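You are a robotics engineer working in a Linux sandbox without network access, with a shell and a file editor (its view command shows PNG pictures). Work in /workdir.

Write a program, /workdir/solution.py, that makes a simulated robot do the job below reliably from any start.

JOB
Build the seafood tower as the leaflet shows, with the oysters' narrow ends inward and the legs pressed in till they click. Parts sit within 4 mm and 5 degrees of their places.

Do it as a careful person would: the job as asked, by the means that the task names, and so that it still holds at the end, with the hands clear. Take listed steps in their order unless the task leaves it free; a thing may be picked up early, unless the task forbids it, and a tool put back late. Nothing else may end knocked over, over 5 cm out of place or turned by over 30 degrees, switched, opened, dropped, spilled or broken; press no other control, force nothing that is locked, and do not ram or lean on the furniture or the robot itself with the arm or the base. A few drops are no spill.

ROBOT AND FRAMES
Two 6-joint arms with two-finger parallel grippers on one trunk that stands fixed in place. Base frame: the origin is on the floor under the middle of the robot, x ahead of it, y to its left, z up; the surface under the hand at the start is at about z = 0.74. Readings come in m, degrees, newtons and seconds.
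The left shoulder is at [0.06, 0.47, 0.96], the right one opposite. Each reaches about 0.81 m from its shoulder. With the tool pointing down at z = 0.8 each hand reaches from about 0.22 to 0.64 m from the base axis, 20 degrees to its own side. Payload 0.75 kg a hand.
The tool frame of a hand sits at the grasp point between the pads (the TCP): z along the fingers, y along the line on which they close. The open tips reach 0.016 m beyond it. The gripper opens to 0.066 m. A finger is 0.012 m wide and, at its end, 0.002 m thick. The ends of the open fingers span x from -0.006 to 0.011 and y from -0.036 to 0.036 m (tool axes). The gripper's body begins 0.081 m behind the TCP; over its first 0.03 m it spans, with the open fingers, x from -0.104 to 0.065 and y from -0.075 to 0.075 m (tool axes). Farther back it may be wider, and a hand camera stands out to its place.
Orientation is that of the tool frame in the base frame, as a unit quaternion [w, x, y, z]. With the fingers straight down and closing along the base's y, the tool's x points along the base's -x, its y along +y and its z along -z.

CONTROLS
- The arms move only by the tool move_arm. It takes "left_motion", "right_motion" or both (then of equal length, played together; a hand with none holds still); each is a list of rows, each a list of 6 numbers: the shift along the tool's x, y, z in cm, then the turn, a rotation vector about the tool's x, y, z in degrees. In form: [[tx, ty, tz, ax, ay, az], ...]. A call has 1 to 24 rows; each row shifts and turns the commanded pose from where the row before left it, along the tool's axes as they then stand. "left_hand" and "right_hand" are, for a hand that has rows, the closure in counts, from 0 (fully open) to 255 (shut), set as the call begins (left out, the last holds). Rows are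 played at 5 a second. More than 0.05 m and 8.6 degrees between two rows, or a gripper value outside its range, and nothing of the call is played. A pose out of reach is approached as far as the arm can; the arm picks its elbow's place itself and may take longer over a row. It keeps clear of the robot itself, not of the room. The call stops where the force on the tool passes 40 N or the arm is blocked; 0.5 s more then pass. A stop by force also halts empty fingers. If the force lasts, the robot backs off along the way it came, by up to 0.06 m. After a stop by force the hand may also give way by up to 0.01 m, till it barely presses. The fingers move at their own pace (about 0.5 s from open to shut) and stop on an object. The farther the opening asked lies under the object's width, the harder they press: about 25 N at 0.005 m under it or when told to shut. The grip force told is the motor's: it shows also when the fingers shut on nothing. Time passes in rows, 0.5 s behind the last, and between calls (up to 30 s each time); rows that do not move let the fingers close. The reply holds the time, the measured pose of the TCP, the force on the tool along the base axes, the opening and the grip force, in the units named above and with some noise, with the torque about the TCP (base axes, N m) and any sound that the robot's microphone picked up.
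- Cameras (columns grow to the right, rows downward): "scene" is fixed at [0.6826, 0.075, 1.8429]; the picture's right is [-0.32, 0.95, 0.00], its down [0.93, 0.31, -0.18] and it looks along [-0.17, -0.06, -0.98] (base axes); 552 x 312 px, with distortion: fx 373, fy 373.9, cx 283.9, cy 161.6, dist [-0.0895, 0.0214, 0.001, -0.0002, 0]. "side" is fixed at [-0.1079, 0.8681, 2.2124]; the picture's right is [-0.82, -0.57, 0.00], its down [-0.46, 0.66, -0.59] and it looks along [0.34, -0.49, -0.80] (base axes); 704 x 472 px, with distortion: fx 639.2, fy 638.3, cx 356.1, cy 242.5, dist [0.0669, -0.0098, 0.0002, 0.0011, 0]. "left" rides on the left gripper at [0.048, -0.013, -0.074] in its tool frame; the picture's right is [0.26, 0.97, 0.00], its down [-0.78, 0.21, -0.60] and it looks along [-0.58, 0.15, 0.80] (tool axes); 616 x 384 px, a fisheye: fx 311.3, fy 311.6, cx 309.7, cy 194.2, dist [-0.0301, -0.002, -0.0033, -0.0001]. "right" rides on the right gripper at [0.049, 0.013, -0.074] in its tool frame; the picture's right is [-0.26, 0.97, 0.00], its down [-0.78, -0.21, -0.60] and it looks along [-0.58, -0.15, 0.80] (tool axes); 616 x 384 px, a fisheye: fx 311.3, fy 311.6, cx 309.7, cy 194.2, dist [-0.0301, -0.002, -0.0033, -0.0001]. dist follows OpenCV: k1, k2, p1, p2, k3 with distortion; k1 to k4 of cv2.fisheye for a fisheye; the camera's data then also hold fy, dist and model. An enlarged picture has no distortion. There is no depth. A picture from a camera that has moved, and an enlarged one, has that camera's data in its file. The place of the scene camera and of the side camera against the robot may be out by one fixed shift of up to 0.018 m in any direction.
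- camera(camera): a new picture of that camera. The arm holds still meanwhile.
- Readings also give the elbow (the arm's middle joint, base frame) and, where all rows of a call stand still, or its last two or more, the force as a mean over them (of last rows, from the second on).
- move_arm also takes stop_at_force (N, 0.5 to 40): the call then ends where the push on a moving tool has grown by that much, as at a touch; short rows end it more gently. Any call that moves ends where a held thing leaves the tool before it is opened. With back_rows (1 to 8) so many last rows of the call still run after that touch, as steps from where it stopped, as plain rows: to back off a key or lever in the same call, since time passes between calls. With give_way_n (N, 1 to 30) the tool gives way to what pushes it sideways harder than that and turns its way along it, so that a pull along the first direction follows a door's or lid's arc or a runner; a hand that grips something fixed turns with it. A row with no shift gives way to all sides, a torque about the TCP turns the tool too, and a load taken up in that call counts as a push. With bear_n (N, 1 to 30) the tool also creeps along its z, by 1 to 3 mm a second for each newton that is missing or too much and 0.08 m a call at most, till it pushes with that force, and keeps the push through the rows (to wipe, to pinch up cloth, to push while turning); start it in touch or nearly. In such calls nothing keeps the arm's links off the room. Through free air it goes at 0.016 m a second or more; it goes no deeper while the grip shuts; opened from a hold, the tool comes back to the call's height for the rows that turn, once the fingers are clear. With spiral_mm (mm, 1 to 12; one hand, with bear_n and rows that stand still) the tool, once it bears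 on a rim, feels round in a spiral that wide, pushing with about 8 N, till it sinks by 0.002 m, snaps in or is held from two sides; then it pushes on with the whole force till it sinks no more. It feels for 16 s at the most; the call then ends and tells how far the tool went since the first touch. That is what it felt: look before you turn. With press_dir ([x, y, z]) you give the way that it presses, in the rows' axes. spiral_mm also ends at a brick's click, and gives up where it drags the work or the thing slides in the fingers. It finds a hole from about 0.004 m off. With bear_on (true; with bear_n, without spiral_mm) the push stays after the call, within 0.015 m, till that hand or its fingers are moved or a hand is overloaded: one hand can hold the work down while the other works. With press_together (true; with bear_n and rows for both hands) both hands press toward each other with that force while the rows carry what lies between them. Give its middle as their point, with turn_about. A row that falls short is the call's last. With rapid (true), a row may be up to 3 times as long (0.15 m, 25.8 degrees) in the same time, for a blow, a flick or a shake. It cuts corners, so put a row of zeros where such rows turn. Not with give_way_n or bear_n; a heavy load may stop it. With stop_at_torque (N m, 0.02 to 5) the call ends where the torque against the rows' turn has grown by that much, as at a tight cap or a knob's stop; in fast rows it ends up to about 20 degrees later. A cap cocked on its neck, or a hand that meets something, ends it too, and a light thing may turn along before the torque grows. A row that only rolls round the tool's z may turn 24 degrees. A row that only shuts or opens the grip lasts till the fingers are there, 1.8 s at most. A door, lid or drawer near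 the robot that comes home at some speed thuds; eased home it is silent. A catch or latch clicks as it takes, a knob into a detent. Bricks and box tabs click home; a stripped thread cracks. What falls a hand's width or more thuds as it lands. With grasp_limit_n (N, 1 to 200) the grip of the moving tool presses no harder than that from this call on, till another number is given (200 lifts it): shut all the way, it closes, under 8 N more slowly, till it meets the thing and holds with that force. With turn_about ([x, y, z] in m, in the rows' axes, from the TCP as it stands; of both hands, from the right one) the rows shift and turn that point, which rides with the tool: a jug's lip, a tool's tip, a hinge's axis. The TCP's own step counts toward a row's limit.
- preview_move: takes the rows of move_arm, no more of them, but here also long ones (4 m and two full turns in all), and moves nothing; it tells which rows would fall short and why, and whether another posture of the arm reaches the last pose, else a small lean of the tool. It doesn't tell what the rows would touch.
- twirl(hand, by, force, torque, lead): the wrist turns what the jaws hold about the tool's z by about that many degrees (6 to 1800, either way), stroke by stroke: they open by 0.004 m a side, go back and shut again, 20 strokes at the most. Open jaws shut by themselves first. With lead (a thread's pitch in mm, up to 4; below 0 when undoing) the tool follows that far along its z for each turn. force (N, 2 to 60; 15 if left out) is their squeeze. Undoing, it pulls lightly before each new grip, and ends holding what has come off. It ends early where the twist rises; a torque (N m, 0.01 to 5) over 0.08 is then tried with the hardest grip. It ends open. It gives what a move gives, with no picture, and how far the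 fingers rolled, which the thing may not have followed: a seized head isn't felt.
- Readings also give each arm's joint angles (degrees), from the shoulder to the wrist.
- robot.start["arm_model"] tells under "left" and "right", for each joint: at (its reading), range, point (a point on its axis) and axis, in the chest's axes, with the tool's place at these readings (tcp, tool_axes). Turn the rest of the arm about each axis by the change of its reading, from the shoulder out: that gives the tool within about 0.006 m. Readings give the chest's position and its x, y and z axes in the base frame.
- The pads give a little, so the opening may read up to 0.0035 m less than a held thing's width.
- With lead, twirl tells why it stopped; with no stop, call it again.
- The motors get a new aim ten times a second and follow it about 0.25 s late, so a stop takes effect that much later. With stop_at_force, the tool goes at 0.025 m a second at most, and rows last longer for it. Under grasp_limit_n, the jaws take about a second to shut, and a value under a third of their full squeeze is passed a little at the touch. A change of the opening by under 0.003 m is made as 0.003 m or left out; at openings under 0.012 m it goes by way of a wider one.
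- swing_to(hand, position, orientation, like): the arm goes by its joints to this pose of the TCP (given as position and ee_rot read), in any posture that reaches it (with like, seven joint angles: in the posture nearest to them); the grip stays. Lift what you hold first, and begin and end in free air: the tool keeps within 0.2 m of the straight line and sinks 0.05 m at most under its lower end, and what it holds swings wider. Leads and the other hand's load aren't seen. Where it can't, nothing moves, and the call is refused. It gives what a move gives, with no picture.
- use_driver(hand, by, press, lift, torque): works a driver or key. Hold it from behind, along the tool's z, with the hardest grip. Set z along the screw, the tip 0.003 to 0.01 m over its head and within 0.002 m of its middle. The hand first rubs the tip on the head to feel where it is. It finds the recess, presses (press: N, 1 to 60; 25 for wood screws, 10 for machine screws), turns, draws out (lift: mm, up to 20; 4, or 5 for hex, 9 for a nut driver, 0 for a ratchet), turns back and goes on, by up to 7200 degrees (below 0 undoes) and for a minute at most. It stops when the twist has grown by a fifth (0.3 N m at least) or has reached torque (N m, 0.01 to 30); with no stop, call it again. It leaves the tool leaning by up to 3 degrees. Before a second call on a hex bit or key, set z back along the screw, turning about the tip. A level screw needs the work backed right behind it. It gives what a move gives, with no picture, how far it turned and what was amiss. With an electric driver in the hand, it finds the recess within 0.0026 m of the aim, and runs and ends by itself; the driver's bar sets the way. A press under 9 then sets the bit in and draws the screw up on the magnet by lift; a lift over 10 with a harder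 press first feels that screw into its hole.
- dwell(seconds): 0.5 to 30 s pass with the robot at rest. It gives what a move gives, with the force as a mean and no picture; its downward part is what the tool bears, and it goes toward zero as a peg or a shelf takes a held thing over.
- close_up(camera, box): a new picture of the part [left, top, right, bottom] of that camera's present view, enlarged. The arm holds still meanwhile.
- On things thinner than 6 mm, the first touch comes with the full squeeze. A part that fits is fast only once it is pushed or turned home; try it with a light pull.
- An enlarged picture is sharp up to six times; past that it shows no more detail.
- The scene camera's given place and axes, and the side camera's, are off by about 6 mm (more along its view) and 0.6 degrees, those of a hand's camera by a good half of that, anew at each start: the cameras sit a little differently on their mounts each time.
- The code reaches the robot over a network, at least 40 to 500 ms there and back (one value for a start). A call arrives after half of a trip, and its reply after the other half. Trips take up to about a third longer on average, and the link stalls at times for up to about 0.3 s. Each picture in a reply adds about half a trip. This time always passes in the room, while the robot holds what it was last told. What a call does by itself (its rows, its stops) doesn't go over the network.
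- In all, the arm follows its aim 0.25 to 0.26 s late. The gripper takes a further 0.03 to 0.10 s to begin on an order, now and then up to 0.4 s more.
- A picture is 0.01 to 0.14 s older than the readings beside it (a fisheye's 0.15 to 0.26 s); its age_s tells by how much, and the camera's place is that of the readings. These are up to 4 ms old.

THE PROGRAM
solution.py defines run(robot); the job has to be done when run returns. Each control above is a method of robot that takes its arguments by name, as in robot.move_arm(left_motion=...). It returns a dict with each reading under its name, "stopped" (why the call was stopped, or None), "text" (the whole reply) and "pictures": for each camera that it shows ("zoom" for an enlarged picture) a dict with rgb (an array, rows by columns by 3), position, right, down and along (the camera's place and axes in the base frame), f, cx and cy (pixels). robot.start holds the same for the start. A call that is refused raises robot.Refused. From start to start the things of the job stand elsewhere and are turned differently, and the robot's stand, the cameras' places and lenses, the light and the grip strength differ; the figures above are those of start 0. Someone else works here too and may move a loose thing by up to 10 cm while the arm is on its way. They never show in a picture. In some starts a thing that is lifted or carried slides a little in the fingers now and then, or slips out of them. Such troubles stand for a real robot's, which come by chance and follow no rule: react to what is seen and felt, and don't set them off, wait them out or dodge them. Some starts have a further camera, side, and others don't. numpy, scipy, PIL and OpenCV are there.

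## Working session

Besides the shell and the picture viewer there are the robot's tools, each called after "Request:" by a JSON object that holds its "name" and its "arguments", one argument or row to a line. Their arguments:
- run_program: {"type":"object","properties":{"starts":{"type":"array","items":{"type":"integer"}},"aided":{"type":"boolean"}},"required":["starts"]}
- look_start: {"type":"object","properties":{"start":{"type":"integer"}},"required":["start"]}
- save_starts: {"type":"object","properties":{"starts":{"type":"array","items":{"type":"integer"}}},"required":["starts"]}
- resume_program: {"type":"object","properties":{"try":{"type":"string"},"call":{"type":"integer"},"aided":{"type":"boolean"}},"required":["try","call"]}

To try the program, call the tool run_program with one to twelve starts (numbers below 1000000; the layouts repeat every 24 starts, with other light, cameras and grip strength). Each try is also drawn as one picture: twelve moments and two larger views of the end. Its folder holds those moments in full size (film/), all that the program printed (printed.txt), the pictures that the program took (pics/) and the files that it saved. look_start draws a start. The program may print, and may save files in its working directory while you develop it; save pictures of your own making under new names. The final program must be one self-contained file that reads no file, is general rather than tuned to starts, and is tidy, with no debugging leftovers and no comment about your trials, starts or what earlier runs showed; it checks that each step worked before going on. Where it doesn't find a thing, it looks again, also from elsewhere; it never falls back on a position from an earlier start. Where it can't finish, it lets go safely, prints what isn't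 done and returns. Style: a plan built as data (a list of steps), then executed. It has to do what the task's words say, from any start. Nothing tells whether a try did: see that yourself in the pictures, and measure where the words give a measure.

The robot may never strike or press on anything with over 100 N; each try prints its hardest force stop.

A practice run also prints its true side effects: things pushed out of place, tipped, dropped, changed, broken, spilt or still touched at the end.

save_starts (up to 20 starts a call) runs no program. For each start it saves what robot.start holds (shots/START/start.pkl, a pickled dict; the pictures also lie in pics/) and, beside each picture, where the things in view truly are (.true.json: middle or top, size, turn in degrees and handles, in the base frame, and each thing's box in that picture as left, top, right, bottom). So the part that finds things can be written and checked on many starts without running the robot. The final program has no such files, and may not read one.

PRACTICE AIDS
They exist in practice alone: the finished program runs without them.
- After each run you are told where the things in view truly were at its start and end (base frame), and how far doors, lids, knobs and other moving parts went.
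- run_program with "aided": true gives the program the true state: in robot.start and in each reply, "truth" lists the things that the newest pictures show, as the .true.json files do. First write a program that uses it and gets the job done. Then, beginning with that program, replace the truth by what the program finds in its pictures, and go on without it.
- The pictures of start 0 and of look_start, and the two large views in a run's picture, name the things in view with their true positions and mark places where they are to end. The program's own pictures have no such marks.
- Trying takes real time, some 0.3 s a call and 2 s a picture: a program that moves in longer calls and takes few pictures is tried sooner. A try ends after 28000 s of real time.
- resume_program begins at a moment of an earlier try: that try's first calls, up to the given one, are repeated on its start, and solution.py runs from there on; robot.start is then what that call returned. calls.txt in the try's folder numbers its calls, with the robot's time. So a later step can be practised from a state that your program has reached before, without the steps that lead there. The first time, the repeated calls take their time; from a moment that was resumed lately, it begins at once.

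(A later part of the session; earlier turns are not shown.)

```bash
cd /workdir/dev; ls; wc -l src/*.py; cat build.sh; ls /workdir/runs | tail -5
```

```text
build.sh
cal0.pkl
calfit.py
cl.py
e.py
e1.py
e2.py
e3.py
ed.py
kin.py
leg_set.py
lib.py
m_band.py
m_band2.py
m_dish.py
m_finger.py
m_grip.py
m_leaf.py
m_leg.py
m_look.py
m_oyster.py
m_plat.py
m_small.py
m_step.py
m_stiff.py
mk.py
near_lib.py
near_set.py
nv.py
oyster.pkl
pick.py
plot.py
pnp0.py
pv.py
sag.py
seq.py
sheet.py
slips.py
src
st1.py
st2.py
st3.py
st4.py
st5.py
st6.py
t1.py
t2.py
t3.py
t9.py
t_a.py
t_b.py
t_c.py
t_cand.py
t_d.py
t_e.py
t_f.py
t_g.py
t_h.py
t_i.py
t_j.py
t_k.py
t_l.py
t_lem.py
t_m.py
t_mus.py
t_n.py
t_o.py
t_p.py
t_plan.py
t_plan2.py
t_q.py
t_r.py
t_s.py
t_spot.py
t_start.py
t_u.py
t_u2.py
t_u3.py
t_u4.py
t_u5.py
t_u6.py
t_u7.py
t_u8.py
t_u9.py
t_up.py
t_v.py
t_w.py
tr.py
tr.sh
tri.py
truths.py
upset.py
v_bare.py
vis0.py
x_base.py
x_kin.py
   172 src/p1_core.py
   347 src/p2_fit.py
   160 src/p3_models.py
   221 src/p4_arm.py
   265 src/p5_room.py
   447 src/p6_job.py
   449 src/p7_job.py
   100 src/rec.py
     8 src/x_a.py
     1 src/x_all.py
    25 src/x_b.py
    20 src/x_drag.py
    29 src/x_drop.py
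    15 src/x_fall.py
    27 src/x_leg.py
    41 src/x_leg2.py
    16 src/x_leg3.py
    33 src/x_leg4.py
    49 src/x_leg5.py
    14 src/x_n.py
    26 src/x_tip.py
    36 src/x_tip2.py
     1 src/x_top.py
    27 src/x_views.py
  2529 total
#!/bin/bash
# usage: build.sh x_name [run_dir state_name]
cd /workdir/dev/src
cat p1_core.py p2_fit.py p3_models.py p4_arm.py p5_room.py p6_job.py p7_job.py rec.py > /workdir/solution.py
if [ -n "$2" ]; then python - "$2" "$3" >> /workdir/solution.py <<'P'
import sys,pickle,base64,zlib
st=[o for n,k,o in pickle.load(open(f'/workdir/runs/{sys.argv[1]}/log.pkl','rb')) if n=='state' and str(k)==sys.argv[2]][0]
print(f"STATE = pickle.loads(zlib.decompress(base64.b64decode({base64.b64encode(zlib.compress(pickle.dumps(st)))!r})))")
print('resume at call',st['call'],file=sys.stderr)
P
fi
cat $1.py >> /workdir/solution.py
python -c "exec(open('/workdir/solution.py').read())"
037_start123
037_start124
037_start125
037_start126
037_start127
```

```bash
cd /workdir/dev; cat src/p7_job.py
```

```text
# ---------------------------------------------------------------- the job

# What is allowed of a shift, a turn and a tilt.
TOLERANCE = np.array([4 * MM, 5 * DEG, 6.5 * DEG])
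PIN_FORCES = (8, 15, 21, 26, 30, 33)
# Aims to try in turn for a peg that won't go in: mm toward the camera and across.
DITHER = [(0, 0), (0, 0), (2.5, 0), (-2.5, 0), (0, 2.5), (0, -2.5), (4, 0), (-4, 0)]


class Job(Scene):
    """The skills that the plan's steps call on."""

    def __init__(self, robot, plan):
        parts = [step.kind for step in plan if step.kind]
        super().__init__(robot, {kind: parts.count(kind) for kind in sorted(set(parts), key=lambda kind: -kind.radius)})
        self.plan, self.passed = plan, set()
        self.tries = dict.fromkeys(plan, 0)
        self.taken, self.botched = ({step: [] for step in plan} for _ in range(2))

    def undone(self):
        done = self.passed | {thing.step for thing in self.things}
        return [step for step in self.plan if step not in done]

    def work(self):
        """Takes the first step that is not done, again and again. A check may find earlier ones undone."""
        self.get_ready()
        while self.undone():
            step = self.undone()[0]
            self.tries[step] += 1
            if self.tries[step] > 20:
                raise Trouble(f"gave up on: {step}")
            try:
                self.mind_hands(step)
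                getattr(self, step.skill)(step)
            except Trouble as trouble:
                print(f"{step}: {trouble}")
                note("TROUBLE", trouble)  # dev
                self.tries[step] += 7 * isinstance(trouble, Missing)
                self.caution += 8 * MM * isinstance(trouble, Cramped)
            checkpoint(self, step)  # dev

    def mind_hands(self, step):
        """Notes what the hands still hold after a mishap, and looks for what they have lost."""
        for arm in self.arms:
            thing = self.load_of(arm)
            if thing:
                arm.hear(self.robot.dwell(seconds=1))
                if thing.slipped:
                    self.botched[step] += self.taken[step][-1:]
                    thing.put(thing.frame, None)
                    arm.grip(OPENING / 2)
                    self.lose(arm, thing)

    def finish(self):
        """Puts back what a hand still holds, and takes the hands clear."""
        for arm in sorted(self.arms, key=lambda arm: arm.parked) if self.platter else []:
            thing = self.load_of(arm)
            try:
                if thing and not thing.slipped:
                    self.set_down(thing, self.bring(thing, self.planner(thing, [thing.taken_from]), final=False)[0])
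                self.park(arm)
            except Trouble as trouble:
                print(f"the {arm.hand} hand could not be cleared: {trouble}")

    # ------------------------------------------------------------ taking and putting

    def choose(self, kind):
        """A loose thing of a kind: one that is in a hand, else the nearest that gives the least trouble."""
        if all(thing.step for thing in self.of_kind(kind)):
            self.examined = []
            self.survey([kind])
        loose = [thing for thing in self.of_kind(kind) if not thing.step]
        if not loose:
            raise Missing(f"no {kind.name} is to be found")
        return min(loose, key=lambda thing: apart(thing.frame, self.platter.frame) + thing.upset + 2 * thing.balky - 9 * thing.held)

    def planner(self, thing, goals, step=None):
        room = self.room(thing)
        return Planner(self.arms, room, thing.kind, goals, self.rests(room, thing),
                       self.taken.get(step, []), self.botched.get(step, []))

    def pick(self, thing, step, arm, grasp, width, opening):
        """Takes a thing up. Fingers that stay too wide apart may have caught a tray's rim as well."""
        self.taken[step].append((arm, grasp))
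        kind, expected = thing.kind, thing.frame
        back, view = flat(0, 0, -APPROACH), None
        if kind is not LEG and not thing.upset:
            self.travel(arm, expected @ grasp @ back, opening)
            view = arm.look()
        looked_again = self.recheck(arm, thing, view) is not view
        if apart(thing.frame, expected) > 14 * MM or turn_between(thing.frame, expected) > 8 * DEG:
            raise Trouble(f"the {kind.name} has moved")
        tool = thing.frame @ grasp
        if kind is LEG:
            self.travel(arm, raised(tool, 0.095), opening)
            arm.go(raised(tool, 0.02))
        else:
            if looked_again:
                self.travel(arm, tool @ back, opening)
            arm.settle(tool @ flat(0, 0, -0.024), 3 * MM, 2)
        round_it = self.reach_round(arm, tool, width)
        if round_it:
            arm.clasp(kind.force)
        note("gap", arm.gap / MM)  # dev
        excess = 2.5 if thing.upset else 1.5 if len(self.botched[step]) < 3 else 8
        if not (round_it and 0.4 * width < arm.gap < width + excess * MM):
            self.botched[step].append((arm, grasp))
            arm.release(opening)
            self.back_off(arm)
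            raise Trouble(f"the fingers did not get round the {kind.name} alone")
        thing.taken_from, thing.gripped, thing.attempts = levelled(thing.frame), arm.gap, 0
        thing.put(thing.frame, arm)
        arm.go(raised(arm.frame, 0.028), step=0.012)

    def reach_round(self, arm, tool, width):
        """Takes the open fingers down to a grasp, or as far as a rim or the ice lets them, if need be less wide open.
        Tells whether that is far enough."""
        arm.creep(tool @ flat(0, 0, -0.009))
        for narrowed in (False, True):
            arm.settle(tool, 1.8 * MM, 3)
            height = arm.frame[2, 3] - tool[2, 3]
            note("pick", np.linalg.norm((arm.frame - tool)[:3, 3]) / MM, (arm.frame - tool)[:3, 3] / MM, arm.force[2])  # dev
            if arm.force[2] > TOUCH:
                arm.go(raised(tool, height + 1 * MM), trust=0)
            if height < 4 * MM or narrowed or arm.gap < width + 9 * MM:
                return height < 8 * MM and apart(arm.frame, tool) < 5 * MM
            arm.grip(width + 5 * MM)

    def drag(self, thing, planner):
        """Draws a thing that is hemmed in into the open, under the fingertips. Tells whether there was need."""
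        way = planner.way_to_drag(thing.frame, DRAG_COST * (3 if thing.carrier else 1), self.is_level)
        if way is None:
            return False
        (arm, tool, shift), expected = way, thing.frame
        self.recheck(arm, thing)
        if apart(thing.frame, expected) > 14 * MM:
            raise Trouble(f"the {thing.kind.name} has moved")
        tool = shifted(tool, (thing.frame - expected)[:3, 3] * [1, 1, 0])
        self.travel(arm, tool @ flat(0, 0, -APPROACH), DRAG_GAP)
        arm.settle(raised(tool, 6 * MM), 2 * MM, 3)
        arm.follow([arm.joints(raised(tool, -2 * MM))], trust=0, push=1)
        touching = arm.frame
        note("touching", (arm.frame - tool)[:3, 3] / MM, arm.force)  # dev
        arm.follow(arm.joints(arm.route(shifted(touching, shift), step=6 * MM)), trust=0, push=2)
        note("dragged", (arm.frame - shifted(tool, shift))[:3, 3] / MM, arm.force)  # dev
        thing.put(shifted(thing.frame, (arm.frame - touching)[:3, 3] * [1, 1, 0]), thing.carrier)
        self.back_off(arm)
        arm.grip(OPENING)
        self.recheck(arm, thing)
        return True

    def bring(self, thing, planner, final=True):
        """Carries a thing over the best place for it. Gives its pose there, as this hand sees it, and whether
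        that is a goal. A thing that doesn't show in the hand is only taken to a resting place."""
        arm, view = thing.carrier, None
        for _ in range(5):
            target, at_goal = planner.stop_for(arm, thing.local, final)
            hover = raised(target @ inverse(thing.local), 0.02 + thing.kind.depth)
            if thing.kind is LEG:
                hover = shifted(hover, 0.022 * hover[:3, 1] + 0.02 * unit(hover[:3, 0] * [1, 1, 0]))
            hover = arm.within_reach(hover)
            if view and apart(hover, arm.frame) < 0.015 and turn_between(hover, arm.frame) < 10 * DEG:
                base = self.floor_under(target)
                if base and thing.kind is not DISH:
                    target = self.sight(view, base) @ inverse(base.frame) @ target
                return target, at_goal
            self.travel(arm, hover)
            view = arm.look()
            if not self.feel(view, thing):
                arm.go(raised(arm.frame, 0.04))
                view = arm.look()
                final &= self.feel(view, thing)
        raise Trouble(f"the {thing.kind.name} does not stay put in the hand")

    def lower(self, thing, target):
        """Brings a held thing straight down on a pose. Gives how far above it the thing was stopped."""
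        arm, depth = thing.carrier, thing.kind.depth
        tool = aim = target @ inverse(thing.local)
        arm.creep(raised(tool, depth + 11 * MM))
        for _ in range(3):
            miss = arm.settle(raised(aim, depth + (4 * MM if depth else 6 * MM)), 1.5 * MM, 3, (1, 1, 0.3))
            arm.go(raised(aim, depth - (3 * MM if depth else 1 * MM)), trust=0)
            note("place", miss / MM, (arm.frame - tool)[:3, 3] / MM, arm.force[2])  # dev
            miss = (arm.frame - tool)[:3, 3]
            caught = thing.kind is POT and miss[2] > 1.2 * MM
            if depth or (np.hypot(*miss[:2]) < 2 * MM and not caught):
                break
            aim = shifted(aim, -0.5 * np.clip(miss, -3 * MM, 3 * MM) * [1, 1, 0])
        height, stalls = arm.frame[2, 3] - tool[2, 3], 0
        while depth and height > 0.5 * MM and stalls < 2:
            arm.follow([arm.joints(raised(tool, max(height - 5 * MM, -2 * MM)))], trust=0, push=2.5 * stalls + 1)
            stalls = stalls + 1 if arm.frame[2, 3] - tool[2, 3] > height - 1.2 * MM else 0
            height = arm.frame[2, 3] - tool[2, 3]
            note("down", (arm.frame - tool)[:3, 3] / MM, arm.force[2])  # dev
        if depth:
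            arm.follow([arm.joints(raised(tool, height - 0.5 * MM))], trust=0)
        return height

    def let_go(self, thing, frame):
        arm = thing.carrier
        thing.put(frame, self.floor_under(frame))
        for other in self.things:
            other.located = False
        arm.release(OPENING if thing.kind.depth else arm.gap + RELEASE_PLAY + 2 * MM)

    def back_off(self, arm):
        arm.go(arm.frame @ flat(0, 0, -0.03), arm.frame @ flat(0, 0, -APPROACH))

    def set_down(self, thing, target):
        arm = thing.carrier
        self.lower(thing, target)
        self.let_go(thing, flat(*thing.frame[:2, 3], target[2, 3], yaw_of(thing.frame)))
        self.back_off(arm)

    def fetch(self, step):
        """Takes a thing for a step one hop on its way. Gives it, with its pose at the goal once it hangs over that."""
        thing, base = self.choose(step.kind), self.of_kind(step.base)[0]
        goals = [base.frame @ step.place @ flat(0, 0, 0, turn) for turn in step.kind.turns]
        planner = self.planner(thing, goals, step)
        if not thing.held:
            if self.drag(thing, planner):
                return thing, None
            self.pick(thing, step, *planner.way_to_move(thing.frame))
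            self.feel(thing.carrier.look(), thing)
        target, at_goal = self.bring(thing, planner)
        if not at_goal:
            self.set_down(thing, target)
            return thing, None
        if thing.kind.depth:
            toward, across = np.array(DITHER[(self.tries[step] - 1) % len(DITHER)]) * MM
            target = shifted(target, toward * unit(thing.carrier.frame[:3, 0] * [1, 1, 0]) + across * thing.carrier.frame[:3, 1])
        return thing, target

    def turn_over(self, thing, step):
        """Turns a thing that lies wrong the right way up over the table, and looks how it has come to lie."""
        planner = self.planner(thing, [], step)
        places = self.turning_places(planner.room, thing)
        if not thing.held:
            if self.drag(thing, planner):
                return
            self.pick(thing, step, *planner.righting(*planner.ways_to_take(thing.frame), places)[0])
        arm = thing.carrier
        release = planner.righting([0], [(arm, inverse(thing.local), arm.gap, OPENING)], places)[1]
        self.travel(arm, raised(release, 0.02))
        arm.settle(release, 3 * MM, 2)
        arm.grip(OPENING)
        thing.put(flat(*thing.frame[:2, 3], TABLE), None)
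        arm.go(raised(arm.frame, 0.04))
        self.lose(arm, thing)

    def misplacement(self, frame, step):
        """How far a pose on the step's base is off its place, as a part of what is allowed."""
        error = inverse(step.place) @ frame
        turn = abs(wrap(yaw_of(error), step.kind.period)) if step.kind.period else 0
        note("result", step.kind.name[:2], error[:3, 3] / MM, turn_of(error[:3, :3]) / DEG)  # dev
        return max([np.linalg.norm(error[:2, 3]), turn, tilt_of(error)] / TOLERANCE)

    def in_place(self, thing, step):
        """Whether a thing lies well within what is allowed. Later tries may come out looser."""
        return (thing.carrier is self.of_kind(step.base)[0]
                and self.misplacement(thing.local, step) < min(0.63 + 0.035 * self.tries[step], 0.92))

    def verify(self, thing, step, arm=None):
        """Counts a step as done if a view from near by shows its thing in place: the view of the hand
        that has just let go of it, or a new one."""
        base, thing.step = self.of_kind(step.base)[0], None
        arm, view = arm or self.nearest_arm(thing.frame), arm and arm.look()
        view = self.recheck(arm, thing, view)
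        thing.put(base.frame @ inverse(self.sight(view, base)) @ thing.frame, base)
        if thing.kind is MUSSEL and self.in_place(thing, step):
            self.note_roll(arm, thing)
        if self.in_place(thing, step):
            thing.step = step

    # ------------------------------------------------------------ the steps

    def lay(self, step):
        """Lays a thing on its bed."""
        thing = self.choose(step.kind)
        thing.attempts += 1
        if thing.balky and not thing.held:
            self.lose(self.nearest_arm(thing.frame), thing, doubted=[thing.frame])
        elif thing.upset or thing.balky:
            self.turn_over(thing, step)
        elif self.in_place(thing, step):
            self.verify(thing, step)
        else:
            thing, target = self.fetch(step)
            if target is not None:
                arm = thing.carrier
                self.set_down(thing, target)
                self.verify(thing, step, arm)

    def plug(self, step):
        """Stands a leg in its socket and presses it in till it clicks."""
        leg, seat = self.choose(LEG), self.platter.frame @ step.place
        if leg.held or apart(leg.frame, seat) > 8 * MM:
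            leg, seat = self.fetch(step)
            if seat is None:
                return
            self.insert(leg, levelled(seat))
        firm_presses = 0
        for _ in range(4):
            if not any("snap" in arm.sounds or "click" in arm.sounds for arm in self.arms) and firm_presses < 2:
                firm_presses += self.press(leg)
            else:
                leg.put(self.platter.frame @ step.place, self.platter)
                leg.step = step
                return
        raise Trouble("the leg did not click")

    def insert(self, leg, seat):
        """A leg that is stopped well above the socket's rim has slid down in the fingers by that much."""
        arm = leg.carrier
        for each in self.arms:
            each.sounds = ""
        height = self.lower(leg, seat)
        if not -3 * MM < height < 14.5 * MM or apart(leg.frame, seat) > 7 * MM:
            slide = max(height - LEG.depth - 2 * MM, 0)
            leg.local = leg.local @ pose(-slide * UP)
            arm.go(raised(arm.frame, 0.035 - height + slide), step=0.012)
            raise Trouble("the leg did not go into its socket")
        self.let_go(leg, raised(seat, 2 * MM))

    def press(self, leg):
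        """The leg would slide through a grip on its rod, so the fingers take its pin and bear on its shoulder.
        Tells whether it bore the full force."""
        def on_shoulder(frame, rotation):
            return pose(carry(frame, LEG_SHOULDER) - rotation @ [(3 - 7 * rotation[2, 0]) * MM, 0, 16 * MM], rotation)

        grasps, strain, _ = grasps_of(LEG)
        tools, room = np.array([on_shoulder(leg.frame, grasp[:3, :3]) for grasp in grasps]), self.room(leg)
        costs = np.array([awkwardness(arm, room, tools, OPENING / 2) + strain / 2 + 3 * turn_between(tools, arm.frame)
                          + 20 * arm.parked for arm in self.arms])
        if np.isinf(costs.min()):
            raise Trouble("the leg's top is out of reach")
        hand, choice = divmod(costs.argmin(), len(tools))
        arm, rotation = self.arms[hand], tools[choice, :3, :3]
        note("presser", arm.hand, round(np.arcsin(rotation[2, 0]) / DEG), costs.min())  # dev
        self.travel(arm, raised(tools[choice], 25 * MM), OPENING / 2)
        view = arm.look()
        upright_leg = self.sight(view, self.platter) @ leg.local
        fit = self.measure(view, leg, WOBBLY, guess=upright_leg)
        top = on_shoulder(fit.frame if fit.good(0.3, 15) else upright_leg, rotation)
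        arm.creep(raised(top, 10 * MM))
        arm.settle(raised(top, 3 * MM), 1.5 * MM, 3)
        arm.clasp()
        if arm.gap < 4 * MM and not fit.good(0.3, 15):
            self.lose(arm, leg)
            raise Trouble("the leg does not stand in its socket")
        tool, force = on_shoulder(upright_leg, rotation), 0
        note("pin", arm.gap / MM, (arm.frame - tool)[:3, 3] / MM)  # dev
        if 4 * MM < arm.gap < 10 * MM:
            for force in PIN_FORCES:
                height = arm.frame[2, 3] - tool[2, 3]
                arm.follow([arm.joints(raised(tool, height - 1 * MM))], trust=0, push=force)
                note("press", force, (arm.frame - tool)[:3, 3] / MM, arm.force[2])  # dev
                if arm.sounds or height < -9 * MM or arm.force[2] > 33:
                    break
            force = arm.force[2]
            arm.follow([arm.joints(raised(tool, arm.frame[2, 3] - tool[2, 3]))], trust=0)
            note("off", (arm.frame - tool)[:3, 3] / MM, arm.force[2])  # dev
        arm.grip(OPENING / 2)
        return force > 28

    def mount(self, step):
        """Sets the dish's eyes over the legs' pins."""
        if not self.choose(DISH).held:
            self.locate(self.nearest_arm(self.choose(DISH).frame), self.platter)
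        dish, target = self.fetch(step)
        if target is None:
            return
        arm = dish.carrier
        self.lower(dish, target)
        if not (self.feel(arm.look(), dish) and self.seated(dish.frame, target)):
            arm.go(raised(arm.frame, 0.025), step=0.012)
            raise Trouble("the dish did not come down over the pins")
        self.let_go(dish, dish.frame)
        self.back_off(arm)
        view = self.recheck(arm, dish, arm.look())
        if self.seated(self.measure(view, dish, LYING).frame, target):
            dish.put(levelled(dish.frame), self.platter)
            dish.step = step

    def seated(self, frame, target):
        heights = carry(inverse(target) @ frame, oval(0, 0, 0, 103, count=3))[:, 2]
        note("seated", heights / MM, (inverse(target) @ frame)[:3, 3] / MM)  # dev
        return np.ptp(heights) < 6 * MM and heights.mean() < 6 * MM

    def check(self, step):
        """Looks whether all that lies on a base is still in place: from above, then from near by if in doubt."""
        base = self.of_kind(step.base)[0]
        doubtful = [thing for thing in self.things if thing.step and thing.step.skill == "lay" and thing.carrier is base]
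        arm = next((arm for arm in self.arms if not arm.parked), self.nearest_arm(base.frame))
        for spin in (0, 90 * SIDE[arm.hand]):
            if doubtful:
                view = self.locate(arm, base, spin)
                for thing in list(doubtful):
                    fit = self.measure(view, thing, LYING)
                    if fit.shown > 0.7 and fit.good(0.55) and self.misplacement(inverse(base.frame) @ fit.frame, thing.step) < 0.75:
                        doubtful.remove(thing)
        for thing in doubtful:
            self.tries[thing.step] += 3
            self.verify(thing, thing.step)
        if all(thing.step for thing in doubtful):
            self.passed.add(step)


# ---------------------------------------------------------------- the plan

class Step:
    """A skill, used on the platter or the dish: to put a part at a place (mm, degrees) on it, or to check it."""

    def __init__(self, skill, base, kind=None, at=(0, 0, 0), turn=0):
        self.skill, self.base, self.kind, self.turn = skill, base, kind, turn
        self.place = flat(0, 0, 0, turn * DEG) @ pose(np.array(at) * MM)

    def __str__(self):
        what = f"{self.kind.name} at {self.turn} degrees" if self.kind else "the parts"
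        return f"{self.skill} {what} on the {self.base.name}"


PLAN = [
    Step("lay", PLATTER, POT, (0, 0, 20)),
    *[Step("lay", PLATTER, OYSTER, (95, 0, 20), turn) for turn in (330, 270, 30, 210, 90, 150)],
    Step("check", PLATTER),
    *[Step("lay", PLATTER, LEMON, (112, 0, 20), turn) for turn in (60, 300, 180)],
    Step("check", PLATTER),
    *[Step("plug", PLATTER, LEG, (103, 0, 18), turn) for turn in (0, 120, 240)],
    Step("check", PLATTER),
    Step("mount", PLATTER, DISH, (0, 0, 131)),
    *[Step("lay", DISH, PRAWN, (53.2, 1.5, 10.5), turn) for turn in (0, 240, 120)],
    Step("check", DISH),
    *[Step("lay", DISH, MUSSEL, (51, 0, 10.5), turn) for turn in (300, 60, 180)],
    Step("check", DISH),
]


def run(robot):
    job = Job(robot, PLAN)
    try:
        job.work()
    except (Trouble, robot.Refused) as trouble:
        print(f"stopping: {trouble}")
    job.finish()
    for step in job.undone():
        print(f"not done: {step}")
```

```bash
cd /workdir/dev; cat src/p3_models.py; cat src/rec.py
```

```text
# ---------------------------------------------------------------- the parts (sizes in mm, origin under the middle)

THIRDS = np.arange(3) * 120 * DEG
SIXTHS = (np.arange(6) * 60 + 30) * DEG
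ROUND = np.arange(24) * 15 * DEG
# Points along a prawn from head to tail, and its radius at each.
PRAWN_SPINE = CubicSpline(range(6), [(17.1, -5, 7.5), (12.5, 5.3, 8.1), (1, 9.3, 7.8), (-12.7, 7.7, 6.8),
                                     (-20.7, 0, 5), (-14.6, -11.6, 3.1)])(np.linspace(0, 5, 24)) * MM


def upright(x, y, low, high, count, yaw=0.0):
    return np.c_[np.full(count, x), np.full(count, y), np.linspace(low, high, count)] @ rot_z(yaw).T * MM


def solid(low, high, length, width=None, taper=0.0, x=0.0, yaw=0.0):
    """Corners of an upright prism on an egg curve."""
    count = 12 if length < 50 else 36
    return np.vstack([oval(x, 0, z, length, width, taper, yaw, count) for z in (low, high)])


class Kind:
    """What a part looks like and how it is taken.

    face: its flat edges, by which it is searched for; sides: further edges; solids: the room it takes;
    period: the turn after which it looks the same (0: round); grain: the size of its details;
    sure: the share of matched outline that tells it from other things; holds: the ways to take it (heading
    of the hand, grip point, width, cost); force: of the grip; depth: how far it slides into or over its mate;
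    backs: where fingertips may bear on it to drag it."""

    def __init__(self, name, face, sides, solids, period, grain, sure=0.7, holds=(), force=0, depth=0, backs=()):
        self.name, self.face, self.outline, self.solids = name, face, face + sides, solids
        self.period, self.grain, self.depth = period * DEG, grain * MM, depth * MM
        self.sure, self.holds, self.force, self.backs = sure, holds, force, np.array(backs) * MM
        self.turns = np.arange(0, 359, period) * DEG if period else ROUND
        self.radius = max(np.linalg.norm(body[:, :2], axis=1).max() for body in solids)
        self.proper, self.forms, self.up, self.crisp = self, [self], UP, True


class Upset(Kind):
    """A part as it lies after a fall: proper is the kind that it is, and up the way that its top faces.
    A shell's outline is not crisp enough to tell its tilt, and a glossy one is searched for by its colour too."""

    def __init__(self, proper, how, up, face, sides, body, holds, backs=()):
        backs = backs or [body[body[:, 2] > body[:, 2].max() - 2 * MM].mean(0) / MM]
        super().__init__(f"{proper.name} {how}", face, sides, [body], 360, 1, holds=holds, force=proper.force, backs=backs)
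        self.proper, self.up, self.crisp = proper, np.array(up), face[0].edge == "prawn"
        if face[0].edge == "gloss":
            self.face = face + [Ring("slate", 0.6 * face[0].points[::2] + 0.4 * body.mean(0))]
        proper.forms.append(self)


def cup(length, width, taper, depth):
    """Points on a shell that lies with its rim down."""
    return np.vstack([oval(0, 0, depth * part, length * size, width * size, taper)
                      for part, size in ((0.05, 1), (0.28, 0.95), (0.5, 0.87), (0.78, 0.72), (1, 0.55))])


def on_flank(roll, side):
    """A mussel that lies on one of its flanks: the way that its top faces, its edges and its body."""
    rotation = rot_x(-roll * DEG) @ rot_z(10 * side * DEG - 90 * (side - 1) * DEG) @ rot_x(np.pi)
    shell, meat, up = MUSSEL_CUP @ rotation.T, MUSSEL_MEAT @ rotation.T, -rotation[:, 2]
    foot = [0, np.ptp(shell[:, 1]) / 2 + shell[:, 1].min(), shell[:, 2].min()]
    return up, [Hull("gloss", shell - foot), Hull("mussel", meat - foot, up)], [], shell - foot


def holds(grip, width, headings=range(0, 180, 15), cost=0):
    return [(heading + flip, np.array(grip) * MM, width * MM, cost) for heading in headings for flip in (0, 180)]


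def awry(length, width, height, cost):
    """Holds on an oval body at the headings between its axes, for when no better one can be had."""
    return [hold for heading in (22, 45, 68) for hold in
            holds((0, 0, height), round(np.hypot(length * np.sin(heading * DEG), width * np.cos(heading * DEG))),
                  [heading, -heading], cost)]


def curl(side):
    """The flat edge and the body of a prawn that curls to this side."""
    body = Tube("prawn", PRAWN_SPINE * [1, side, 0] + 8.5 * MM * UP, PRAWN_SPINE[:, 2])
    one, other = body.seen_from(9 * UP)[0].reshape(2, -1, 3)
    return [Ring("prawn", np.vstack([one, other[::-1]]), (0, 0))], [body]


def arch(roll):
    """A prawn that stands on its head and its tail: the way that its top faces, its edge and its body."""
    ball = np.vstack([oval(0, 0, np.sin(rise), np.cos(rise), count=8) for rise in np.arange(-72, 73, 36) * DEG]) / MM
    body = np.vstack([(x, y, 0) + radius * ball for x, y, radius in PRAWN_SPINE[::2]]) @ rot_x(roll * DEG).T
    body -= body[:, 2].min() * UP
    return rot_x(roll * DEG)[:, 2], [Hull("prawn", body)], [], body


def prawn_backs(side):
    return [(1, 9 * side, 15), (15, 0, 15), (-13, 7 * side, 14)]


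PLATTER = Kind(
    "platter",
    [Ring("bed", oval(95, 0, 20, 38.3, 24.4, yaw=yaw, count=24)) for yaw in SIXTHS]
    + [Ring("bed", oval(-112, 0, 20, 22.5, yaw=yaw, count=20)) for yaw in THIRDS]
    + [Ring("bed", oval(0, 0, 20, 27.9, count=24))],
    [Ring("steel", oval(0, 0, 30.3, 150, count=120), (-9, 0.3))]
    + [Ring("brass", oval(103, 0, 40, 9.7, yaw=yaw, count=16), (-9, 0)) for yaw in THIRDS]
    + [Tube("brass", upright(103, 0, 27, 37, 4, yaw), 9.5 * MM) for yaw in THIRDS],
    [solid(0, 30, 150), solid(0, 20, 141)] + [solid(20, 40, 10, x=103, yaw=yaw) for yaw in THIRDS], period=120, grain=4)
DISH = Kind(
    "small dish",
    [Ring("bed", oval(51, 0, 10.5, 30.5, 23.6, yaw=yaw, count=24)) for yaw in THIRDS]
    + [Ring("bed", oval(-51, 0, 10.5, 28.5, 15.6, yaw=yaw, count=24)) for yaw in THIRDS],
    [Ring("steel", oval(0, 0, 20.8, 90.1, count=72), (-9, 0.3))]
    + [Ring("brass", oval(103, 0, 18.6, 10.6, yaw=yaw, count=16), (-9, 0.1)) for yaw in THIRDS],
    [solid(0, 11, 90), solid(11, 66, 10.5)] + [solid(11, 19, 11, x=103, yaw=yaw) for yaw in THIRDS],
    period=120, grain=3, holds=holds((0, 0, 60), 21), force=200, depth=14)
LEG = Kind(
    "leg", [Ring("brass", oval(0, 0, 127, 7.25, count=48), (-9, 0.03))],
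    [Tube("rod", upright(0, 0, 25, 120, 20), 7 * MM), Tube("brass", upright(0, 0, 132, 137, 3), 3.6 * MM)],
    [solid(0, 142, 7)], period=0, grain=1.5, holds=holds((0, 0, 72), 14), force=200, depth=20)
LEG_SHOULDER = 127 * MM * UP
LEG_FOOT = [Ring("rod", oval(0, 0, 1.2, 4.9, count=24), (0.05, 9)), Ring("rod", oval(0, 0, 20, 7, count=24), (0.02, 9)),
            Tube("rod", upright(0, 0, 1.5, 5, 3), 4.9 * MM), Tube("rod", upright(0, 0, 21, 70, 20), 7 * MM)]
POT = Kind(
    "sauce pot", [Ring("sauce", oval(0, 0, 27, 22.3), (-9, 0))],
    [Ring("steel", oval(0, 0, 34, 25.2), (-9, 0)), Ring("sauce", oval(0, 0, 34, 21.8), (0.3, 9))],
    [solid(0, 34, 25)], period=0, grain=3, sure=0.8, holds=holds((0, 0, 28), 50), force=15)
LEMON = Kind(
    "lemon half", [Ring("peel", oval(0, 0, 23, 22.9, count=48), (-9, 0.25))],
    [Ring("pith", oval(0, 0, 23, 21.3), within=0.16)],
    [solid(0, 23, 23)], period=0, grain=2, sure=0.85, holds=holds((0, 0, 27), 46), force=5)
OYSTER = Kind(
    "oyster",
    [Ring("meat", oval(-0.2, 0, 19.5, 25.9, 15.1, 0.356), (-0.8, 9)),
     Ring("mantle", oval(0, 0, 18.1, 30.1, 18.1, 0.331), (-9, 0.5)),
     Ring("light", oval(0, 0, 22, 37.5, 21.8, 0.366), (-9, 0.25))], [],
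    [solid(0, 22, 38, 22.5, 0.36)], period=360, grain=1.5, holds=holds((7, 0, 25), 45, [0]), force=10,
    backs=[(2, 0, 22)])
MUSSEL = Kind(
    "mussel", [Ring("mussel", oval(-0.4, 0, 15.7, 19.2, 9.1, 0.353, count=60), (-0.8, 9))], [],
    [solid(0, 18, 27.5, 13, 0.4)], period=360, grain=1.5, sure=0.88, force=8, backs=[(2, 0, 18), (11, 0, 18), (-9, 0, 18)],
    holds=holds((5, 0, 19), 27, [0]) + holds((4, 0, 19), 36, [-20, 20], 90) + holds((0, 0, 20), 55, [75, 90, 105], 120)
    + holds((2, 0, 20), 48, [-55, -38, 38, 55], 200))
PRAWN = Kind(
    "prawn", *curl(1), [solid(0, 16, 27, 18)], period=360, grain=1.5, sure=0.75, force=5, backs=prawn_backs(1),
    holds=holds((0, 1.5, 17.5), 32, [3]) + holds((0, 0, 17.5), 52, [90], 60) + awry(52, 34, 17.5, 260))

OYSTER_CUP, MUSSEL_CUP = cup(38, 22.5, 0.36, 22), cup(27.4, 13.2, 0.38, 18)
MUSSEL_MEAT = np.vstack([oval(-0.4, 0, 1, 18.8, 8.2, 0.353), oval(-0.4, 0, -0.7, 12, 4.5, 0.353)])
PRAWN_OVER = Upset(PRAWN, "upside down", -UP, *curl(-1), PRAWN.solids[0],
                   holds((0, -1.5, 17), 32, [-3]) + holds((0, 0, 17), 52, [90], 60) + awry(52, 34, 17, 260), prawn_backs(-1))
PRAWNS_ARCHED = [Upset(PRAWN, "on its ends", *arch(roll), holds((0, 0, 19), 52, [90]) + holds((0, 0, 30), 22, [0], 60))
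                 for roll in (70, 110)]
OYSTER_OVER = Upset(OYSTER, "upside down", -UP, [Hull("crust", OYSTER_CUP)], [], OYSTER_CUP, holds((7, 0, 17), 45, [0]))
MUSSEL_OVER = Upset(MUSSEL, "upside down", -UP, [Hull("gloss", MUSSEL_CUP)], [], MUSSEL_CUP,
                    holds((5, 0, 17), 26, [0]) + holds((0, 0, 17), 53, [90], 90) + awry(55, 27, 17, 260))
MUSSELS_TIPPED = [Upset(MUSSEL, "on its side", *on_flank(roll, side),
                        holds((0, 6, 19), 53, [90]) + holds((0, 0, 19), 22, [0], 60) + awry(55, 22, 19, 260))
                  for roll in (83, 63) for side in (1, -1)]
MUSSEL_LEANING = Upset(MUSSEL, "leaning", UP, [Ring("mussel", oval(0, 0, 15, 19, 5.6, 0.35, count=48))], [],
                       solid(0, 22, 27.5, 15, 0.3),
                       holds((5, 0, 18), 33, [0]) + holds((0, 0, 20), 53, [90], 90) + awry(55, 30, 19, 260))


import pickle, traceback, time, base64, zlib
np.set_printoptions(suppress=True, precision=2, linewidth=200)
LOG = []
NOTES = []
def fmt(a):
    return ' '.join(f'{x:.2f}' if isinstance(x, (float, np.floating)) else str(x) for x in a)
def note(*a):
    NOTES.append(f'{CUR.calls if CUR else 0} {fmt(a)}')
def note_fit(view, hidden, kind, guess, slack, reach, fit, score=None):
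    if CUR is None: return
    LOG.append(('fit', dict(n=getattr(view, 'number', None), frame=view.frame, hidden=hidden, kind=kind.name, guess=guess, slack=slack, reach=reach, out=fit.frame, share=fit.share, matched=fit.matched, score=score, clear=zlib.compress(view.clear.astype(np.uint8).tobytes(), 1)), None))
    if slack is not FOUND: note('  fit', kind.name, f'{fit.share:.2f}', fit.matched, (inverse(guess) @ fit.frame)[:3, 3] / MM, turn_of((inverse(guess) @ fit.frame)[:3, :3]) / DEG)
CUR = None
import builtins
if __name__ != 'mk':
    def print(*a): pass
class Rec:
    def __init__(s, r):
        global CUR
        CUR = s; s.r = r; s.start = r.start; s.calls = 0; s.pictures = 0; s.Refused = r.Refused
        LOG.append(('start', {}, s.strip(r.start)))
    def strip(s, o):
        o = dict(o); o['pictures'] = {c: {k: v for k, v in p.items() if k != 'rgb'} for c, p in o.get('pictures', {}).items()}; return o
    def __getattr__(s, n):
        f = getattr(s.r, n)
        def g(**k):
            s.calls += 1; s.pictures += n in ("camera", "close_up")
            o = f(**k); LOG.append((n, k, s.strip(o)))
            extra = [l for l in o['text'].split('\n') if not (l.startswith(('t:', 'left_', 'right_', 'chest', 'taken', 'truth', 'stops so far')) or 'joints allow' in l)]
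            if extra and n != 'preview_move': note('  >>', ' | '.join(extra)[:300])
            return o
        return g
def dump(job, name):
    kinds = {id(k): n for n, k in globals().items() if isinstance(k, Kind)} | {id(k): f'MUSSELS_TIPPED[{i}]' for i, k in enumerate(MUSSELS_TIPPED)} | {id(k): f'PRAWNS_ARCHED[{i}]' for i, k in enumerate(PRAWNS_ARCHED)}
    idx = lambda c: None if c is None else ('arm', job.arms.index(c)) if c in job.arms else ('thing', job.things.index(c))
    st = dict(arms=[{k: v for k, v in a.__dict__.items() if k != 'robot'} for a in job.arms], bare=zlib.compress(np.packbits(job.bare).tobytes()), stocked=zlib.compress(np.packbits(job.stocked).tobytes()), passed=[PLAN.index(s) for s in job.passed],
              things=[(kinds[id(t.kind)], t.local, idx(t.carrier), None if t.step is None else PLAN.index(t.step), t.taken_from, t.gripped) for t in job.things], call=job.robot.calls)
    LOG.append(('state', name, copy.deepcopy(st))); note('STATE', name)
def checkpoint(job, step):
    if CUR is not None: dump(job, CUR.calls)
def restore(robot, st, plan=None):
    init = Arm.__init__; Arm.__init__ = lambda s, r, h: setattr(s, 'sounds', '')
    job = Job(robot, plan or PLAN); job.surveyed = True; Arm.__init__ = init
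    for a, d in zip(job.arms, st['arms']):
        a.__dict__.update(d); a.robot = robot
        if 'command' not in d or 'lag' in d: a.command = a.angles - d['lag']
    bare = st['bare'] if not isinstance(st['bare'], bytes) else np.frombuffer(zlib.decompress(st['bare']), np.uint8)
    job.bare = np.unpackbits(bare)[:MAP_SHAPE[0] * MAP_SHAPE[1]].reshape(MAP_SHAPE).astype(bool)
    if 'stocked' in st: job.stocked = np.unpackbits(np.frombuffer(zlib.decompress(st['stocked']), np.uint8))[:MAP_SHAPE[0] * MAP_SHAPE[1]].reshape(MAP_SHAPE)
    job.things = [Thing(eval(t[0].replace('MUSSEL_TIPPED', 'MUSSELS_TIPPED[0]')), t[1]) for t in st['things']]; job.passed = {PLAN[i] for i in st.get('passed', [])}
    for t, (k, l, c, s, *more) in zip(job.things, st['things']):
        t.carrier = None if c is None else job.arms[c[1]] if c[0] == 'arm' else job.things[c[1]]
        t.step = None if s is None else PLAN[s]
        if more: t.taken_from, t.gripped = more
    job.platter = job.things[0]; job.get_ready = lambda: None
    robot.calls = st['call']; LOG.append(('resume', st['call'], None))
    return job
def main(robot):
    job = restore(robot, STATE) if 'STATE' in globals() else Job(robot, PLAN)
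    ready = job.get_ready
    def get_ready():
        ready()
        for t in job.things: note('thing', t.kind.name, t.frame[:3, 3] * 1000, yaw_of(t.frame) / DEG)
        dump(job, 'ready'); setup(job)
    job.get_ready = get_ready
    try: job.work()
    except (Trouble, robot.Refused) as trouble: builtins.print(f"stopping: {trouble}")
    job.finish()
    if job.undone(): builtins.print('not done:', len(job.undone()), job.undone()[0])
    o = robot.dwell(seconds=1); o = robot.r.camera(camera='scene')
    if 'truth' in o: LOG.append(('state', 'truth', {'truth': o['truth']})); note('EVAL', evaluate(o['truth'])); builtins.print(sum('TROUBLE' in n for n in NOTES), 'troubles', NOTES[-1])
def setup(job): pass
def run(robot):
    robot = Rec(robot); t0 = time.time(); c0 = time.process_time()
    try: main(robot)
    except Exception: builtins.print(traceback.format_exc()[-900:])
    finally:
        note('END real', time.time() - t0, 'cpu', time.process_time() - c0)
        pickle.dump(LOG, open('log.pkl', 'wb')); open('notes.txt', 'w').write('\n'.join(NOTES) + '\n')
def evaluate(T):
    """worst misplacement per kind from a truth list"""
    T = T['things'] if isinstance(T, dict) else T
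    fr = lambda t, d=0: flat(*t['centre'][:2], t['foot_top_z'][0], (t['yaw'] + d) * DEG)
    P = [fr(t, 90) for t in T if 'platter' in t['name']][0]; D = [fr(t, 90) @ flat(-.0105, 0, 0) for t in T if 'small ice' in t['name']]
    out = []
    for name, kind in (('sauce pot', POT), ('oyster', OYSTER), ('lemon half', LEMON), ('small ice dish', DISH), ('prawn', PRAWN), ('mussel', MUSSEL)):
        es = []
        for t in T:
            if t['name'] == name:
                F = D[0] if kind is DISH else fr(t); best = None
                for s in PLAN:
                    if s.kind is kind:
                        e = inverse((P if s.base is PLATTER else D[0]) @ s.place) @ F
                        r = (np.linalg.norm(e[:2, 3]) / MM, wrap(yaw_of(e), kind.period) / DEG if kind.period else 0, e[2, 3] / MM, t['tilt'])
                        best = r if best is None or r < best else best
                es.append(best)
        if es: es = np.array(es); out.append(f'{name[:2]}{len(es)} {es[:, 0].max():.1f}mm {np.abs(es[:, 1]).max():.0f}deg z{np.abs(es[:, 2]).max():.0f} t{es[:, 3].max():.0f}')
    return ' | '.join(out)
```

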